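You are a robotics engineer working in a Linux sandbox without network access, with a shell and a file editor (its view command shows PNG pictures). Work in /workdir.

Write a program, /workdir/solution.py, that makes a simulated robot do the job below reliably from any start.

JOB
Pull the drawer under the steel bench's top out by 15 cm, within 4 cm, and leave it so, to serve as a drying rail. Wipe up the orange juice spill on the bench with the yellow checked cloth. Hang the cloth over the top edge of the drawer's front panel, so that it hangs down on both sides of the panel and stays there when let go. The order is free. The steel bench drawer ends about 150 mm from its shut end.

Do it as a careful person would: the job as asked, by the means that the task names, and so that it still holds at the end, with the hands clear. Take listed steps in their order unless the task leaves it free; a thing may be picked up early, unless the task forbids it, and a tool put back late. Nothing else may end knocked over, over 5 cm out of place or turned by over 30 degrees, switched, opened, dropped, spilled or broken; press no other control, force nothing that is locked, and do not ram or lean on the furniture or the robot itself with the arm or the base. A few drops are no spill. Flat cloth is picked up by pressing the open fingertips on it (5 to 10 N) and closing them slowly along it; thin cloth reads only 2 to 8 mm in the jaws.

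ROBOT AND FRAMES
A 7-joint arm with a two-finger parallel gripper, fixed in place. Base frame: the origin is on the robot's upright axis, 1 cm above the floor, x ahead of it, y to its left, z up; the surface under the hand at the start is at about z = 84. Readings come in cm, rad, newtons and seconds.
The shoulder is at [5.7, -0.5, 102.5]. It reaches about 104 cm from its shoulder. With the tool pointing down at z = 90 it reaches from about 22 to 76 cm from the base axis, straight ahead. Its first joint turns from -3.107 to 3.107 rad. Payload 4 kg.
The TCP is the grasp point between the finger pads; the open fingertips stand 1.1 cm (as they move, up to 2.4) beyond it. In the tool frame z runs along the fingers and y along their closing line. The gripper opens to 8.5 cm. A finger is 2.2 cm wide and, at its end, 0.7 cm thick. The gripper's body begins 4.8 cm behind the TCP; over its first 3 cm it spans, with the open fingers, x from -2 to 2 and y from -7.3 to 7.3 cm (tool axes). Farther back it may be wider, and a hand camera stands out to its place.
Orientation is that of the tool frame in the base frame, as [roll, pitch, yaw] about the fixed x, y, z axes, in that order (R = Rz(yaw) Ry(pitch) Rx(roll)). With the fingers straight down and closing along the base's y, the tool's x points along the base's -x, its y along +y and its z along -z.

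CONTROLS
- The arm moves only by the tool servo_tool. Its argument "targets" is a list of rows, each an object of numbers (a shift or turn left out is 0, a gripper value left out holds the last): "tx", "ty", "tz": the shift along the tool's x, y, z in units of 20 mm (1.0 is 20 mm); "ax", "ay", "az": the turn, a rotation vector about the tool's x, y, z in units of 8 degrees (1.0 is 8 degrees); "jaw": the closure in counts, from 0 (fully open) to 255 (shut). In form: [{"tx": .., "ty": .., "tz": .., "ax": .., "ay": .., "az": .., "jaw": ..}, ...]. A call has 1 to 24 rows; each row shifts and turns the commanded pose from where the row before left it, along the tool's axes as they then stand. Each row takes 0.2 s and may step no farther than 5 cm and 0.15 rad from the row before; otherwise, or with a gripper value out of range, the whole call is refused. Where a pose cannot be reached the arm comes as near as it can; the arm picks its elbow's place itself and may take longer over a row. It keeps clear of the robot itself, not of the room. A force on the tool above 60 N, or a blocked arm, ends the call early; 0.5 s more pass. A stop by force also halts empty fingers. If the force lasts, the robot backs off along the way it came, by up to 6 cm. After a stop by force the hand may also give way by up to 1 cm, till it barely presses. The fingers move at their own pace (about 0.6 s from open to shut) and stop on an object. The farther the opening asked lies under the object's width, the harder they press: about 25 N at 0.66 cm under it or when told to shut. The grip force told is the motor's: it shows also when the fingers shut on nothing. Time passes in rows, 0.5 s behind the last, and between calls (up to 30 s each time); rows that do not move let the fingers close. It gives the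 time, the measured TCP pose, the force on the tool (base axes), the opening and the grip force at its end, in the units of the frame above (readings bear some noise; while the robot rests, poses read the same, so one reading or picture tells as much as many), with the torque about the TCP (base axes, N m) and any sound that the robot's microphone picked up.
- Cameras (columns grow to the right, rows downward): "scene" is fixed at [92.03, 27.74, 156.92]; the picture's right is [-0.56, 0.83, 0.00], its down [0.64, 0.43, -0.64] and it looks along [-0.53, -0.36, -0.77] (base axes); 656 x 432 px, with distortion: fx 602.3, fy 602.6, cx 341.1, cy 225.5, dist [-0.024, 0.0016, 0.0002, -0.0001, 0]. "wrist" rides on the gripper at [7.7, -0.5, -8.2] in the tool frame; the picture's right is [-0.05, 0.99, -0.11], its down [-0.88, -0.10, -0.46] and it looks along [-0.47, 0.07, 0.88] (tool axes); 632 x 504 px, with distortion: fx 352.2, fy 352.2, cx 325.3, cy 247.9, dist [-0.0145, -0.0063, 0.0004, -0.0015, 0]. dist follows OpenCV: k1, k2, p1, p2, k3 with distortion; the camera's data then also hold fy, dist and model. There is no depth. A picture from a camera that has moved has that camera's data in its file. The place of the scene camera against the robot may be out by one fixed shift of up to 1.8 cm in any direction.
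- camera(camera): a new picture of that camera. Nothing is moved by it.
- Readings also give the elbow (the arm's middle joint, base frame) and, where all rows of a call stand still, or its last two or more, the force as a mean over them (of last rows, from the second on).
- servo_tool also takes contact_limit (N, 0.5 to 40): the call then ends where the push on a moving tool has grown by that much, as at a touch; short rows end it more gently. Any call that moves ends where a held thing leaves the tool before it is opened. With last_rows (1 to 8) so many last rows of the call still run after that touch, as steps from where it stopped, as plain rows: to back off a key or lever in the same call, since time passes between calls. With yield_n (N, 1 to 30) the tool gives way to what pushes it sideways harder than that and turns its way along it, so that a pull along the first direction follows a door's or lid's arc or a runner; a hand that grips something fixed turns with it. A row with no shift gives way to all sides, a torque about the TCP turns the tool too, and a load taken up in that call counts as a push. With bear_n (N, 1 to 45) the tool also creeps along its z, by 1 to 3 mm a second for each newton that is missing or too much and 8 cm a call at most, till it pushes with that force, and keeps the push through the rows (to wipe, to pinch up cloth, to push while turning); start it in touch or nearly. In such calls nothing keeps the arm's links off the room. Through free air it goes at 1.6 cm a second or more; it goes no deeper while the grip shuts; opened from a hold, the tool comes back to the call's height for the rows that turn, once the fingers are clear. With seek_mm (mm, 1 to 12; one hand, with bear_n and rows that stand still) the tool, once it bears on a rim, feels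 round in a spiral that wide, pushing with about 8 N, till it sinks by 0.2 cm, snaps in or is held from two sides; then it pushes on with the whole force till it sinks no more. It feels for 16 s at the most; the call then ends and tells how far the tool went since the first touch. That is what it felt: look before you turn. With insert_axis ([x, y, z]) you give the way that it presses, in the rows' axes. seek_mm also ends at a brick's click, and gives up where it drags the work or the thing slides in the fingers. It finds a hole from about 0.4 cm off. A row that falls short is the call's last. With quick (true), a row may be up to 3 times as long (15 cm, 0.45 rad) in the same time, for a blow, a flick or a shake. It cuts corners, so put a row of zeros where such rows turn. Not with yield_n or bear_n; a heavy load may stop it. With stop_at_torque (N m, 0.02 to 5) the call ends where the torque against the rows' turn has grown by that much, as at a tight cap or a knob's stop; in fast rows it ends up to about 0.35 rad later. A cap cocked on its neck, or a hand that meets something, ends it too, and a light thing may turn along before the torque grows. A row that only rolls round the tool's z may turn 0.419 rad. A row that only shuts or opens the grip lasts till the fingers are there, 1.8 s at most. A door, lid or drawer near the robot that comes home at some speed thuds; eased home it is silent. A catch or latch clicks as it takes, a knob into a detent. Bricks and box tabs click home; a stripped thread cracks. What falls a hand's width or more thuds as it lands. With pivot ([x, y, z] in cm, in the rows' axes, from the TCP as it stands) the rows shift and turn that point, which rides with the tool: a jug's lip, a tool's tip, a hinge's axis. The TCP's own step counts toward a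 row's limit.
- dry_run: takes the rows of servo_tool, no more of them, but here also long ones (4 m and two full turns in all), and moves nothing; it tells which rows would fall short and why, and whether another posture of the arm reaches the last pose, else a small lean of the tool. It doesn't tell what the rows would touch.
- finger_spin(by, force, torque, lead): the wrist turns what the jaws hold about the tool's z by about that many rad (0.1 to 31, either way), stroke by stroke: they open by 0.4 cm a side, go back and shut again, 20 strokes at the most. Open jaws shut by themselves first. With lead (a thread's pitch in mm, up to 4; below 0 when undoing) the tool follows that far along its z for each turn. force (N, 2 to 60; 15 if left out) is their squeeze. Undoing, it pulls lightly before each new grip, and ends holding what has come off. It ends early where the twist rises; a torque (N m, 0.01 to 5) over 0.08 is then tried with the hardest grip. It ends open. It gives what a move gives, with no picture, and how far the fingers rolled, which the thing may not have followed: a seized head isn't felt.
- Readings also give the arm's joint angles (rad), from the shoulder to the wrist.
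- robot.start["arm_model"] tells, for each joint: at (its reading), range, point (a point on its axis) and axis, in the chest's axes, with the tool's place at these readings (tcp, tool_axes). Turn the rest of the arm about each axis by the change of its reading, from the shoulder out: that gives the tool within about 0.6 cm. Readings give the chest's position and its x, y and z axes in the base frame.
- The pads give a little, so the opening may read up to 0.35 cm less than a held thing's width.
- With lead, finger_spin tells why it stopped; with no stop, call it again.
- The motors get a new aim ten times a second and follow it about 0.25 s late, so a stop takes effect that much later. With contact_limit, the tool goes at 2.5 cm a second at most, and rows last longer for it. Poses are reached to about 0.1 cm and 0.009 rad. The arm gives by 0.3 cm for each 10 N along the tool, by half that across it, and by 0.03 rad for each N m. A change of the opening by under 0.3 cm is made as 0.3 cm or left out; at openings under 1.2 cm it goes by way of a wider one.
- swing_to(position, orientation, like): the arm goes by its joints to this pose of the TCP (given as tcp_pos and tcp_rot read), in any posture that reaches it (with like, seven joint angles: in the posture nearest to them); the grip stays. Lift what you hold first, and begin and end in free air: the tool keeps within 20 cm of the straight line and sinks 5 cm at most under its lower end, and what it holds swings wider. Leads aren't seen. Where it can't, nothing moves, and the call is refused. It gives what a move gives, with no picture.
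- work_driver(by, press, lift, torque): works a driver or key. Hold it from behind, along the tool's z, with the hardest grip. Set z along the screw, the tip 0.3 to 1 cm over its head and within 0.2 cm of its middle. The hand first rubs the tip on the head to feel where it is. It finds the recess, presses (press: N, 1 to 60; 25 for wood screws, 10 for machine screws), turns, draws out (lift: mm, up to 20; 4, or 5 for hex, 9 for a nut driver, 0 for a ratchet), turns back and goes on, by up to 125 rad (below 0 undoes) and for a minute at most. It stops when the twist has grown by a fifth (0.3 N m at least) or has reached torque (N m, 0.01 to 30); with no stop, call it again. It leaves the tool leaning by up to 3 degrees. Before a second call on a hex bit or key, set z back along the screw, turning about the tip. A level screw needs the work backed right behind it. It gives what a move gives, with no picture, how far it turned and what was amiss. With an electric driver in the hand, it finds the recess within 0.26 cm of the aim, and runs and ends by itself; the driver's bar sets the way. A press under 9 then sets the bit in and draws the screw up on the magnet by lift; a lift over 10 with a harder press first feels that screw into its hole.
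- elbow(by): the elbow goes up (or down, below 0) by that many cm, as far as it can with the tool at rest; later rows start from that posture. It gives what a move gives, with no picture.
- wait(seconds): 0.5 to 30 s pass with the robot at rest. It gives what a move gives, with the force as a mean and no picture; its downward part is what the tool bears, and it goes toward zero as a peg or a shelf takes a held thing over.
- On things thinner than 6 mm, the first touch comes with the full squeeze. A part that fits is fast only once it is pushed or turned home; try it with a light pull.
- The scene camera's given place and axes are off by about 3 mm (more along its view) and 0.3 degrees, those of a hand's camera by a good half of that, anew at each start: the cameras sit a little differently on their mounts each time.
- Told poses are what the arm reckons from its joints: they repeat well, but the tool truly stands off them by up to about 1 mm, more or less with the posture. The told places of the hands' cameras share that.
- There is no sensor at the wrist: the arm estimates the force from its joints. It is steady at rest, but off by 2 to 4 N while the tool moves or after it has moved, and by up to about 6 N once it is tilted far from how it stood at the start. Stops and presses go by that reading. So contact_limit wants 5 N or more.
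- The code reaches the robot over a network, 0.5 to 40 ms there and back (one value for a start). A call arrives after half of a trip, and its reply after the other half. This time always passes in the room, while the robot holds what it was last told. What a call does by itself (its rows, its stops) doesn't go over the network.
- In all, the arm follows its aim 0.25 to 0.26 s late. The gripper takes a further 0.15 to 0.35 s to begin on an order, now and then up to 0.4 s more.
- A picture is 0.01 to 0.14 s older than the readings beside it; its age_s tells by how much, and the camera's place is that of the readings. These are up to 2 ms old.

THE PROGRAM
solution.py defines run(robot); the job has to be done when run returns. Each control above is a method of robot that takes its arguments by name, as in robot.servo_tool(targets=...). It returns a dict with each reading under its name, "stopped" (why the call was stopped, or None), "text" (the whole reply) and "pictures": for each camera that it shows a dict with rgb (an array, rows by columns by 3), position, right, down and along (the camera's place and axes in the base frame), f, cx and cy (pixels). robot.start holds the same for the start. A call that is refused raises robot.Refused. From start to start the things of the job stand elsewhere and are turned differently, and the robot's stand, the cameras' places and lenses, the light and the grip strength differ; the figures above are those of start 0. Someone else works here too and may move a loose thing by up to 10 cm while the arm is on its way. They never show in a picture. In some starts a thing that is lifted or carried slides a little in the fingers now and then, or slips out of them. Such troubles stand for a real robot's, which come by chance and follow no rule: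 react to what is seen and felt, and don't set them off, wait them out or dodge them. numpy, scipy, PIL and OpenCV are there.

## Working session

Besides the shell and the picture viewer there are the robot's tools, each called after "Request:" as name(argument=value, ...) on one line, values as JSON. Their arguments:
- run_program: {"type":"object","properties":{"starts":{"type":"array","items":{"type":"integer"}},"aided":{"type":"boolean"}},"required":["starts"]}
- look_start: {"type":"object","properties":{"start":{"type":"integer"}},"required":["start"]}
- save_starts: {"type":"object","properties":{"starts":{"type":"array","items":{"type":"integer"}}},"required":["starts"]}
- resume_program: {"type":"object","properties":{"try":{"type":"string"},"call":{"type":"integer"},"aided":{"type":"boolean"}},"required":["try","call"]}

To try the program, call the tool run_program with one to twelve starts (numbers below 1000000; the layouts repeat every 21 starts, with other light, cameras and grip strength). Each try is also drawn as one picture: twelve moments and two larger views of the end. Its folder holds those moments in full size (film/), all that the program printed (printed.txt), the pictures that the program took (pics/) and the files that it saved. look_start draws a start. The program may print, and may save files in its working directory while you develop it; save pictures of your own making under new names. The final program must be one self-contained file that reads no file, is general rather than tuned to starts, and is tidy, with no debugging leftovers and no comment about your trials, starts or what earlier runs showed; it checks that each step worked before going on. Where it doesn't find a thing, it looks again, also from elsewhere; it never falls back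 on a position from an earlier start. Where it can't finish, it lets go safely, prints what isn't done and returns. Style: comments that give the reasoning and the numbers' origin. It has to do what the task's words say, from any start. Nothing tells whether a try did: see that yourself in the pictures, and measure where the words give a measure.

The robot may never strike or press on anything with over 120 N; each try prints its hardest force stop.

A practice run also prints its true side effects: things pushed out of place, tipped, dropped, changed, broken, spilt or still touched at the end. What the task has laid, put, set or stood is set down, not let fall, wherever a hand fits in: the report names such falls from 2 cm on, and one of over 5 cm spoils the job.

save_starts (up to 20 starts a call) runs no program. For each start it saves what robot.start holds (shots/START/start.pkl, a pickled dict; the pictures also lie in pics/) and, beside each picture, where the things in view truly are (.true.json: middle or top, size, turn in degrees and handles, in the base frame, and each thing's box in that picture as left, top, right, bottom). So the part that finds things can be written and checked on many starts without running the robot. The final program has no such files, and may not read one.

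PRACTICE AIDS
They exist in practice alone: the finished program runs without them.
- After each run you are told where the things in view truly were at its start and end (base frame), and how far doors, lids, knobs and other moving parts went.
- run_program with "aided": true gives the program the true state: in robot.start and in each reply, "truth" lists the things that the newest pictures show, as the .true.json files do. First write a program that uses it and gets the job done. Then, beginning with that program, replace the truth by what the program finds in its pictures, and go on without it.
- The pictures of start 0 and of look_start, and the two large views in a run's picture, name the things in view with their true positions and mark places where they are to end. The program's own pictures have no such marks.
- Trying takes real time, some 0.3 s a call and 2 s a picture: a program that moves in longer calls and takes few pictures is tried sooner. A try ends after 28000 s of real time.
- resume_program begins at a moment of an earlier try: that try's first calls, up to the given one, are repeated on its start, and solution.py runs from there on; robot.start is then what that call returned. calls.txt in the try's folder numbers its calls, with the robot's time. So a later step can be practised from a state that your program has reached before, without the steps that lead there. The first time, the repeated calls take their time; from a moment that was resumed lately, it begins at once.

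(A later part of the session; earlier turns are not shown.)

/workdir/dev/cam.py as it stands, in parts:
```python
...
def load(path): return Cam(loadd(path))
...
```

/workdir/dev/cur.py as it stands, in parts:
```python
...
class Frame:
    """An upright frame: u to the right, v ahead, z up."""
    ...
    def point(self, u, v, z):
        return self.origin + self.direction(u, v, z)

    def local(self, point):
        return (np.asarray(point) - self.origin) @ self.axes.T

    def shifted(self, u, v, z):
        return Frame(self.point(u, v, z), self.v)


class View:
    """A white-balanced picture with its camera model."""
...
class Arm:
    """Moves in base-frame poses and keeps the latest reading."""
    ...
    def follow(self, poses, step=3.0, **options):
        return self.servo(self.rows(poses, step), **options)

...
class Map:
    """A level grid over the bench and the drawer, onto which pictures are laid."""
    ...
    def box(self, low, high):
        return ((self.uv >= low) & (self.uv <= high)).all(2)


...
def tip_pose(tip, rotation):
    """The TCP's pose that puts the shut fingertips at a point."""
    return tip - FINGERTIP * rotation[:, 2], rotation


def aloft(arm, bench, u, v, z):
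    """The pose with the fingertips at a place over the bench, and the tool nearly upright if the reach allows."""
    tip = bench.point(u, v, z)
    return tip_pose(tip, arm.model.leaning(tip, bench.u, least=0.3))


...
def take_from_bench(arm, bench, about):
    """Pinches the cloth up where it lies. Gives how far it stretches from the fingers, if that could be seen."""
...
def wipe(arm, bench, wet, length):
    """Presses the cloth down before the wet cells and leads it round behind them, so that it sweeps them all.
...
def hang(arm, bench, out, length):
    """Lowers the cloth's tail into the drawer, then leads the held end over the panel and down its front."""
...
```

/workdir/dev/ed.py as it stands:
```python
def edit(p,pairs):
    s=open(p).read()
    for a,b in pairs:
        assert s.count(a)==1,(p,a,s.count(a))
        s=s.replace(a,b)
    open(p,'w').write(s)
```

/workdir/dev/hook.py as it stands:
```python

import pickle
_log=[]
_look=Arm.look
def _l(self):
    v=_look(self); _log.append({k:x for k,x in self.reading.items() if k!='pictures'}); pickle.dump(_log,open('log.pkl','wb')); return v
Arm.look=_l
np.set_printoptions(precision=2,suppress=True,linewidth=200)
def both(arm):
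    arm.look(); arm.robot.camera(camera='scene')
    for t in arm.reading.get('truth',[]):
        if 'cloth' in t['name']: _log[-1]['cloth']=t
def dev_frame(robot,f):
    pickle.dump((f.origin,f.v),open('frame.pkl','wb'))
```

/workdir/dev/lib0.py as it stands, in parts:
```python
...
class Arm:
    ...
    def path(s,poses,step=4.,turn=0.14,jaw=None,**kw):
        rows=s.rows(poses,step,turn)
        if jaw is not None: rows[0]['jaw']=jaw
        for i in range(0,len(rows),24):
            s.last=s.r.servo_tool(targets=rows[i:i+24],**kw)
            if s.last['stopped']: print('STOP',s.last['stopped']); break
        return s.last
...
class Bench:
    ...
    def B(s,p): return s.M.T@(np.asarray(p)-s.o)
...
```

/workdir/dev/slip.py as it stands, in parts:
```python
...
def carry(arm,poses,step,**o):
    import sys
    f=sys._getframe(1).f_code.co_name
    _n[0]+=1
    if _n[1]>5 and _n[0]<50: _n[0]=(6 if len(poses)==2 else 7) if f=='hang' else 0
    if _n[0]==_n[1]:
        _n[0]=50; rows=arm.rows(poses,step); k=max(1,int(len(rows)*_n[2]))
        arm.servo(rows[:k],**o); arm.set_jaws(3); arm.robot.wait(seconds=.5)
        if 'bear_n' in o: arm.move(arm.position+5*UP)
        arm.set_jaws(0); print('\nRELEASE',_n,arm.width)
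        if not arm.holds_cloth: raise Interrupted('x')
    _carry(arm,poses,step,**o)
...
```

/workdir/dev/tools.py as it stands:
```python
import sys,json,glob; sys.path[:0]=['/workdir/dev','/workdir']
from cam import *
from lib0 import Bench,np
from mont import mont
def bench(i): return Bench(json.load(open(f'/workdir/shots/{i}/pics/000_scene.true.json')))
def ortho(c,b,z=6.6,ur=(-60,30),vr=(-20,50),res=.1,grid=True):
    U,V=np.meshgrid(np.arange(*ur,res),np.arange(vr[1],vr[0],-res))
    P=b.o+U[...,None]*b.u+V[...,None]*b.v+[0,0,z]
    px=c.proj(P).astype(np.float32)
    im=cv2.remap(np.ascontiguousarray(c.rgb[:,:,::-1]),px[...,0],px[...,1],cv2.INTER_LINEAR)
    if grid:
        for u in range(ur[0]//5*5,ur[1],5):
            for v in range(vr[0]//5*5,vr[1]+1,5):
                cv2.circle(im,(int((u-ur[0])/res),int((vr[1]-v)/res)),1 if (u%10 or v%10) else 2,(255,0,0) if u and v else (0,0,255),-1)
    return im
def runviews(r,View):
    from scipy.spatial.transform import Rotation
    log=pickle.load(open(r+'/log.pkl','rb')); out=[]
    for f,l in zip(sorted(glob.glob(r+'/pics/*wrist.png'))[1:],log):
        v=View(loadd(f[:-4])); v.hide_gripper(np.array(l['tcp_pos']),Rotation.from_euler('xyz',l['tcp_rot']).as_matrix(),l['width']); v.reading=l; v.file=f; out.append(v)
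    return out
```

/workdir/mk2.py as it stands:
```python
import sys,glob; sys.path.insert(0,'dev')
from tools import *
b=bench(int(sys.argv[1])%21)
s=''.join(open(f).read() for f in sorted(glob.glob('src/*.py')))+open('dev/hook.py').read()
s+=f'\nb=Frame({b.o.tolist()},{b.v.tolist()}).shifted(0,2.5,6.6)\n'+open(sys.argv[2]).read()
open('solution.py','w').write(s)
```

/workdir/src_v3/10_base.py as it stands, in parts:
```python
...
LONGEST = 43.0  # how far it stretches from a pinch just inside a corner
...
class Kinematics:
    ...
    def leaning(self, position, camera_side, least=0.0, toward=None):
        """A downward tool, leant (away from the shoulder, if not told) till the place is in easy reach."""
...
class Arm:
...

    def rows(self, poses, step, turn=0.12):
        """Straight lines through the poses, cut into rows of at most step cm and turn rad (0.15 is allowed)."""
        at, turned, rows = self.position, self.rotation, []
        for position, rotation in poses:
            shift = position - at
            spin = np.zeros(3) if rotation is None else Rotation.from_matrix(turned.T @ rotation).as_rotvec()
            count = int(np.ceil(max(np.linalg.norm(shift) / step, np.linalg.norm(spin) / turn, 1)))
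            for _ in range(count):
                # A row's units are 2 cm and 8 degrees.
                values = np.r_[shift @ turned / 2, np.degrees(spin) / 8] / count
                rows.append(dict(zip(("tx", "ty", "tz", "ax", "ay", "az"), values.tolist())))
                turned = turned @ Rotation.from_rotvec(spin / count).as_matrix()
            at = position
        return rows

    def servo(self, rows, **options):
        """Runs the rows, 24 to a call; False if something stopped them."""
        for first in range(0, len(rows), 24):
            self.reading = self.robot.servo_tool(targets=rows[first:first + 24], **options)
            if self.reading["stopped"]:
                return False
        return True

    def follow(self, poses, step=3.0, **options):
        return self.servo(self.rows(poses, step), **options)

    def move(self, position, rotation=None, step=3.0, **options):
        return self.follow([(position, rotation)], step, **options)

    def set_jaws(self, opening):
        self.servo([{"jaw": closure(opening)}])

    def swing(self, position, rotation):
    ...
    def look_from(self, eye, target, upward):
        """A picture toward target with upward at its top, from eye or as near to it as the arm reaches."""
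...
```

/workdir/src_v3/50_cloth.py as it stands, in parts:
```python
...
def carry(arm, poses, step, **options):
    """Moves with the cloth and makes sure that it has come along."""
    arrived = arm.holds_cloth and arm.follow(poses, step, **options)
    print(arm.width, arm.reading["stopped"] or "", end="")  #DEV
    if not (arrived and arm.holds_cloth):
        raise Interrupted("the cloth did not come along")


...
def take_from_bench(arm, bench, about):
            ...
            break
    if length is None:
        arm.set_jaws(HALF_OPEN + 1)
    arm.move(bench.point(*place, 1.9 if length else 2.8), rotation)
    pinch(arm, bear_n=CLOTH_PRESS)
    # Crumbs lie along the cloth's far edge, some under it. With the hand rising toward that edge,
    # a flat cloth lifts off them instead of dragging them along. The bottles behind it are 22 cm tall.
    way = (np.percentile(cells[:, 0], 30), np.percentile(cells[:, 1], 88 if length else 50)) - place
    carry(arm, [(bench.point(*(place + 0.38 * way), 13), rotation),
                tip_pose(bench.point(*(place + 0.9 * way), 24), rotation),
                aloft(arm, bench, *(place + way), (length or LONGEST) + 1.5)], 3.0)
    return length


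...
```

View /workdir/m1.png

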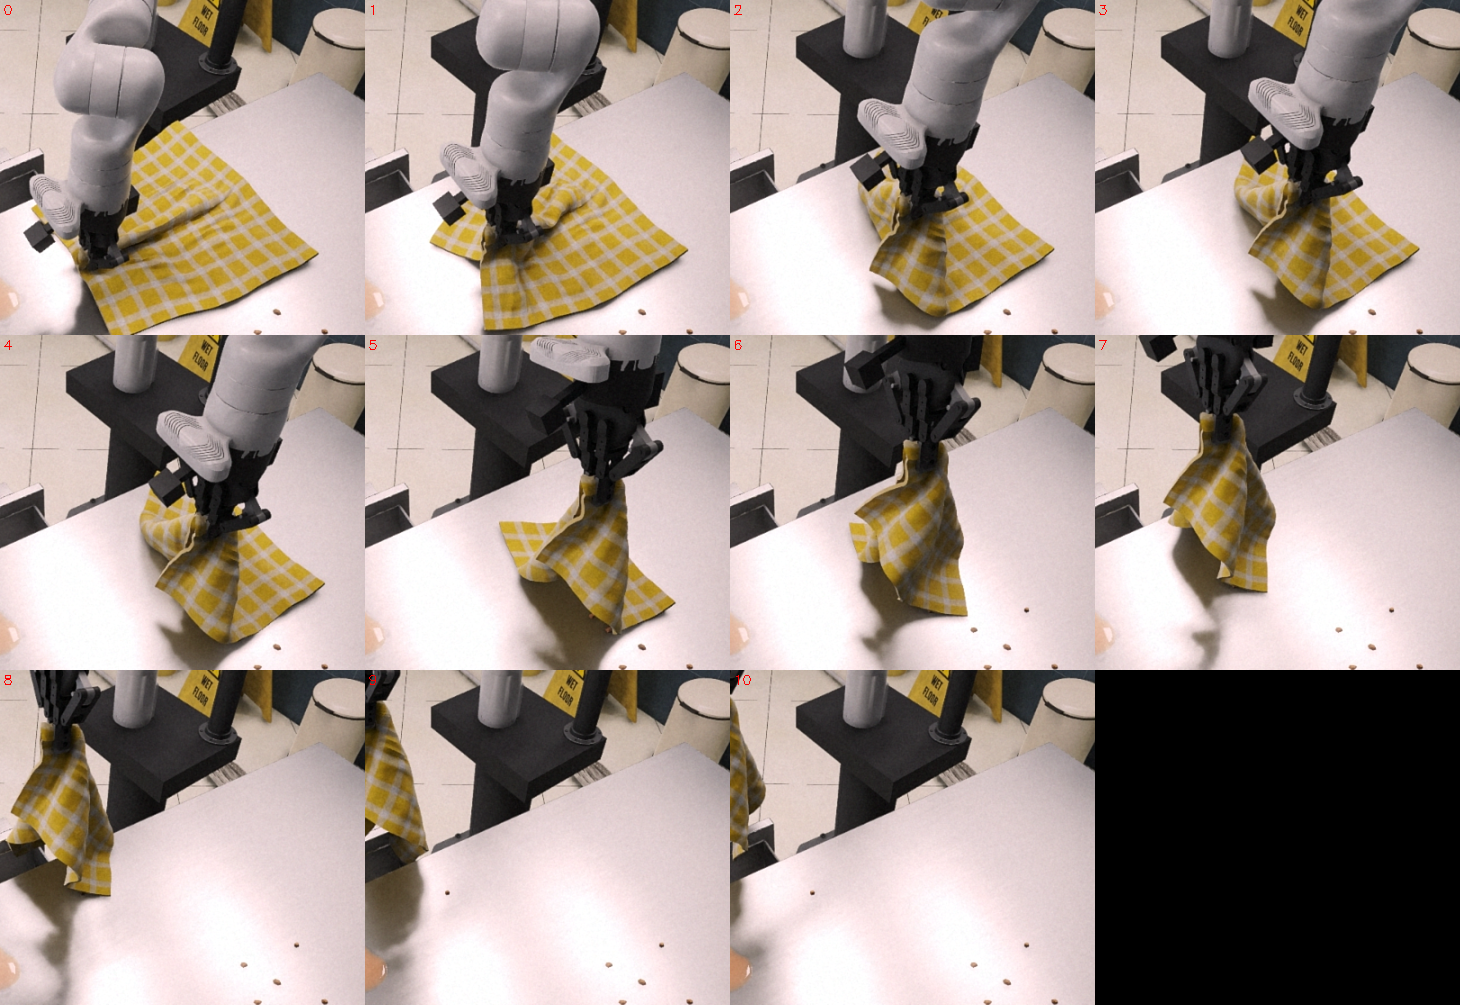

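```bash
cd /workdir && cat > dev/t_reach.py <<'E'
from tools import *
import cur
from cur import *
class R: pass
def margin(m,p,r): return m.arm_length-np.linalg.norm(p-r[:,2]*m.hand_length-m.shoulder)
for i in range(21):
    rb=R(); rb.start=pickle.load(open(f'/workdir/shots/{i}/start.pkl','rb'))
    arm=Arm(rb); b=bench(i); B=Frame(b.o,b.v).shifted(0,2.5,6.6); m=arm.model; out=[]
    arm.reading=dict(arm.reading,width=.7,stopped=None)
    def setp(p,r): arm.reading.update(tcp_pos=p,tcp_rot=Rotation.from_matrix(r).as_euler('xyz'))
    def servo_tool(targets,**o):
        p,r=arm.position,arm.rotation; w=99
        for t in targets:
            if 'tx' not in t: continue
            p=p+r@np.array([t['tx'],t['ty'],t['tz']])*2; r=r@Rotation.from_rotvec(np.radians(8*np.array([t['ax'],t['ay'],t['az']]))).as_matrix(); w=min(w,margin(m,p,r))
        setp(p,r)
        if w<99: out.append(f'{w:5.1f}')
        return arm.reading
    rb.servo_tool=servo_tool; arm.swing=setp; cur.print=lambda *a,**k:0
    top=Map(B,0); cl=top.box((-46.5,-1.5),(-14.5,30.5))
    cur.locate_cloth=lambda *a:cl; cur.cloth_patch=lambda *a:cl; v=View(rb.start['pictures']['scene']); arm.look=lambda:v
    L=take_from_bench(arm,B,(0,0)); out.append('|')
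    wipe(arm,B,np.array([[-5.8,8.5],[4,16.5]]),L); out.append('|')
    hang(arm,B,15,L)
    print(f'{i:2d}',B.local(m.shoulder).round(),*out)
print(m.arm_length,m.hand_length)
E
python dev/t_reach.py; cat > dev/r3.py <<'E'
def run(robot):
    robot.start["pictures"]=robot.camera(camera="wrist")["pictures"]; arm=Arm(robot); bench=b
    place=b.local(arm.position)[:2]; way=np.array([-36.5,26.3])-place; rotation=arm.rotation
    arm.follow([(bench.point(*(place + 0.38 * way), 13), rotation),tip_pose(bench.point(*(place + 0.9 * way), 24), rotation),aloft(arm, bench, *(place + way), 35.3)],3.)
    print(arm.reading['text'],arm.reading['stopped'],list(arm.reading))
E
python mk2.py 5 dev/r3.py
```

```text
Traceback (most recent call last):
  File "/workdir/dev/t_reach.py", line 24, in <module>
    hang(arm,B,15,L)
    ~~~~^^^^^^^^^^^^
  File "/workdir/dev/cur.py", line 880, in hang
    both(arm)  #DEV
    ^^^^
NameError: name 'both' is not defined
```

Request:
resume_program(try="029_start5318", call=34)

```text
start 5318: the program ran to its end; ended at 75 s after 2 calls; force stops 0; side effects: cloth is still touched; cloth was laid on the spill, not wiped over it; picture: runs/032_start5318/film.png
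truly, at the start (base frame, cm): steel bench drawer middle [73.7, 49.5, 70.3], slid to 0.0 (shut 0.0, open 60.5); cleaning cloth middle [42.2, 47.1, 84.8], its own corners [[23.5, 32.8, 84.3], [55.5, 28.7, 84.3], [60.2, 60.7, 84.8], [28.3, 64.6, 85.8]], 100% lying open; bread crumb middle [41.0, 66.2, 84.8], turned 109.0 degrees; bread crumb middle [45.2, 66.4, 84.7], turned 146.0 degrees
truly, at the end (base frame, cm): steel bench drawer middle [72.0, 35.4, 70.3], slid to 14.21 (shut 0.0, open 60.5); cleaning cloth middle [39.6, 51.8, 89.7], its own corners [[31.2, 33.1, 84.8], [48.1, 54.1, 86.8], [49.7, 51.1, 88.8], [28.6, 64.3, 85.9]], 49% lying open; bread crumb middle [45.2, 66.4, 84.7], turned 146.0 degrees; bread crumb middle [41.0, 66.2, 84.8], turned 109.0 degrees; bread crumb middle [38.2, 71.5, 84.8], turned 108.0 degrees; water bottle middle [44.7, 78.7, 95.1], turned 5.0 degrees; crumpled tissue middle [36.2, 80.1, 86.1]
truly, parts that move: steel bench drawer slides from 0 (shut) to 605 (open) mm: 0 at the start, 0 to 142.1 on the way, 142.1 at the end
time_s: 74.6
tcp_pos: [45.84, 53.71, 102.07]
tcp_rot: [3.138, -0.007, -0.133]
ft_force: [-0.2, -0.5, -0.7]
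ft_torque: [0.03, 0.1, 0.0]
width: 0.71
finger_force: 19.2
joint angles: [0.934, 1.134, -0.012, 0.019, 0.021, 1.988, -1.063]
elbow: [29.1, 30.29, 120.32]
out of reach, approached as far as the arm can: row 8 (row 8: joint 4 at its end (1 is at the shoulder); short by 2.4 cm and 0.0 rad)
joints allow a turn about the tool's z of: [1.92, -4.014]
chest position: [-0.01, 0.01, 102.48]
chest axes: [[1.0, 0.0, 0.0], [0.0, 1.0, 0.0], [0.0, 0.0, 1.0]] None ['stopped', 'text', 'time_s', 'tcp_pos', 'tcp_rot', 'ft_force', 'ft_torque', 'width', 'finger_force', 'joint angles', 'elbow', 'out of reach, approached as far as the arm can', "joints allow a turn about the tool's z of", 'chest position', 'chest axes', 'pictures']
```

```bash
cd /workdir && cp solution_029.py solution.py; sed -i 's/cur.print=lambda/cur.both=cur.print=lambda/' dev/t_reach.py && python dev/t_reach.py
```

```text
 0 [-58. -27.  18.]  10.5  12.9   4.1 |   6.6  24.6   8.3  11.1   3.4 |   3.7  17.7  15.4
 1 [-62. -28.  17.]   6.5   8.9   0.9 |   3.5  21.7   5.3   8.1   3.9 |   2.9  13.3  13.4
 2 [-60. -31.  18.]   6.7   9.0   0.4 |   4.0  21.8   5.6   3.9 |   2.9  15.2  16.8
 3 [-57. -33.  17.]   7.1   9.5  -0.2 |   3.7  22.1   6.2   9.3   3.7 |   3.5  16.3  19.7
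 4 [-65. -32.  17.]   1.9   4.2  -3.2 |   3.3  22.4   6.2   4.2 |   2.8   9.6  13.0
 5 [-61. -37.  18.]   1.8   3.9  -4.6 |   3.5  22.0   6.0   4.3 |   2.8  11.7  18.4
 6 [-64. -32.  18.]   3.7   5.9  -1.4 |   3.5  22.5   6.1   4.0 |   2.9  11.5  13.3
 7 [-61. -28.  17.]   7.2   9.7   1.4 |   3.8  21.9   5.6   8.3   3.8 |   2.8  14.0  13.8
 8 [-65. -34.  17.]   1.1   3.3  -4.3 |   3.6  22.3   6.2   9.2   4.2 |   3.1   9.3  14.1
 9 [-50. -33.  17.]  10.6  13.2   0.9 |   4.0  26.6  11.4   3.5 |   4.1  21.2  25.7
10 [-63. -30.  18.]   5.3   7.6  -0.0 |   3.5  22.4   6.0   4.0 |   2.7  12.8  13.7
11 [-58. -31.  18.]   7.8  10.1   0.9 |   3.8  22.5   6.4   4.0 |   4.0  16.7  18.4
12 [-45. -26.  18.]  19.2  22.0   8.5 |  10.0  35.2  19.7   2.7 |   4.4  28.1  23.5
13 [-63. -32.  18.]   4.3   6.5  -1.2 |   3.6  22.1   5.8   4.1 |   2.9  12.4  14.5
14 [-62. -32.  18.]   4.7   7.0  -1.0 |   3.7  22.1   5.8   8.7   4.2 |   2.5  12.8  15.1
15 [-62. -29.  18.]   6.4   8.7   0.9 |   3.7  22.3   5.8   3.9 |   2.7  13.6  13.6
16 [-63. -31.  18.]   5.0   7.3  -0.5 |   3.6  22.2   5.8   8.7   3.9 |   2.6  12.8  14.3
17 [-62. -23.  17.]  10.4  13.0   5.5 |   7.4  23.9   7.2   9.7   3.8 |   3.2  15.4  10.3
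18 [-62. -30.  18.]   5.6   7.9   0.0 |   3.4  22.2   5.8   4.0 |   2.8  13.1  14.1
19 [-61. -33.  17.]   4.1   6.4  -2.3 |   3.5  21.8   5.7   8.7   4.0 |   2.7  12.6  16.9
20 [-62. -32.  18.]   4.9   7.2  -0.9 |   3.8  22.3   6.1   3.9 |   3.0  13.3  15.6
73.5125612554488 30.950016155084654
```

```bash
cd /workdir && python - <<'E'
import sys; sys.path.insert(0,'dev')
from ed import edit
s=open('src/10_base.py').read()
a=s.index('    def rows(self'); b=s.index('    def move(self')
s=s[:a]+'''    def rows(self, poses, step, turn=0.12):
        """Straight lines through the poses, cut into rows of at most step cm and turn rad (0.15 is allowed),
        each with the place where it ends."""
        at, turned = self.position, self.rotation
        for position, rotation in poses:
            shift = position - at
            spin = np.zeros(3) if rotation is None else Rotation.from_matrix(turned.T @ rotation).as_rotvec()
            count = int(np.ceil(max(np.linalg.norm(shift) / step, np.linalg.norm(spin) / turn, 1)))
            for _ in range(count):
                # A row's units are 2 cm and 8 degrees.
                values = np.r_[shift @ turned / 2, np.degrees(spin) / 8] / count
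                at, turned = at + shift / count, turned @ Rotation.from_rotvec(spin / count).as_matrix()
                yield dict(zip(("tx", "ty", "tz", "ax", "ay", "az"), values.tolist())), at

    def servo(self, rows, **options):
        """Runs the rows; False if something stopped them."""
        self.reading = self.robot.servo_tool(targets=list(rows), **options)
        if "reach" in self.reading["text"] or "short" in self.reading["text"]: print("SHORT", self.reading["text"])  #DEV
        return not self.reading["stopped"]

    def follow(self, poses, step=3.0, **options):
        """Goes through the poses, 24 rows to a call; False if the tool did not get to their end."""
        way = list(self.rows(poses, step))
        for first in range(0, len(way), 24):
            rows, places = zip(*way[first:first + 24])
            # A row out of reach ends the call without counting as a stop, so the place is checked too.
            if not self.servo(rows, **options) or np.linalg.norm(self.position - places[-1]) > 3:
                return False
            if np.linalg.norm(self.position - places[-1]) > 1: print("OFF", self.position - places[-1])  #DEV
        return True

'''+s[b:]
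open('src/10_base.py','w').write(s)
edit('src/50_cloth.py',[
('''    carry(arm, [(bench.point(*(place + 0.38 * way), 13), rotation),
                tip_pose(bench.point(*(place + 0.9 * way), 24), rotation),
                aloft(arm, bench, *(place + way), (length or LONGEST) + 1.5)], 3.0)
''','''    tips = bench.point(*(place + 0.38 * way), 10.5), bench.point(*(place + 0.9 * way), 24)
    rise = [tip_pose(tip, arm.model.leaning(tip, rotation[:, 0])) for tip in tips]
    carry(arm, rise + [aloft(arm, bench, *(place + way), (length or LONGEST) + 1.5)], 3.0)
''')])
edit('dev/slip.py',[('rows=arm.rows(poses,step);','rows=[r for r,_ in arm.rows(poses,step)];')])
E
cat src/*.py > dev/cur.py; python dev/t_reach.py | cut -c1-42
cat > dev/crumb.py <<'E'

_run=run; _B=[]; _df=dev_frame; _wipe=wipe
def dev_frame(robot,f): _df(robot,f); _B.append(f)
def _cr(r): return sorted(tuple(np.round(_B[0].local(np.array(t['centre']))).astype(int).tolist()) for t in r.get('truth',[]) if 'crumb' in t['name'])
def both(arm): pass
def run(robot):
    _run(robot); b=_B[0]; arm=Arm(robot); arm.reading=robot.wait(seconds=.5)
    arm.look_from(b.point(-25,12,42),b.point(-33,18,0),b.u)
    print('crumbs',_cr(robot.camera(camera='wrist')))
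E
sh mk3.sh dev/crumb.py; python dev/names.py solution.py
```

```text
 0 [-58. -27.  18.]  10.5  12.9   4.1 |   
 1 [-62. -28.  17.]   6.5   8.9   2.0 |   
 2 [-60. -31.  18.]   6.7   9.0   2.1 |   
 3 [-57. -33.  17.]   7.1   9.5   2.6 |   
 4 [-65. -32.  17.]   1.9   4.2   2.7 |   
 5 [-61. -37.  18.]   1.8   3.9   2.5 |   
 6 [-64. -32.  18.]   3.7   5.9   2.6 |   
 7 [-61. -28.  17.]   7.2   9.7   2.5 |   
 8 [-65. -34.  17.]   1.1   3.3   2.9 |   
 9 [-50. -33.  17.]  10.6  13.2   2.0 |   
10 [-63. -30.  18.]   5.3   7.6   2.3 |   
11 [-58. -31.  18.]   7.8  10.1   2.6 |   
12 [-45. -26.  18.]  19.2  22.0   8.5 |  1
13 [-63. -32.  18.]   4.3   6.5   2.3 |   
14 [-62. -32.  18.]   4.7   7.0   2.5 |   
15 [-62. -29.  18.]   6.4   8.7   2.6 |   
16 [-63. -31.  18.]   5.0   7.3   2.4 |   
17 [-62. -23.  17.]  10.4  13.0   5.5 |   
18 [-62. -30.  18.]   5.6   7.9   2.3 |   
19 [-61. -33.  17.]   4.1   6.4   2.4 |   
20 [-62. -32.  18.]   4.9   7.2   2.6 |   
73.5125612554488 30.950016155084654
unused _wipe
longest line 150
```

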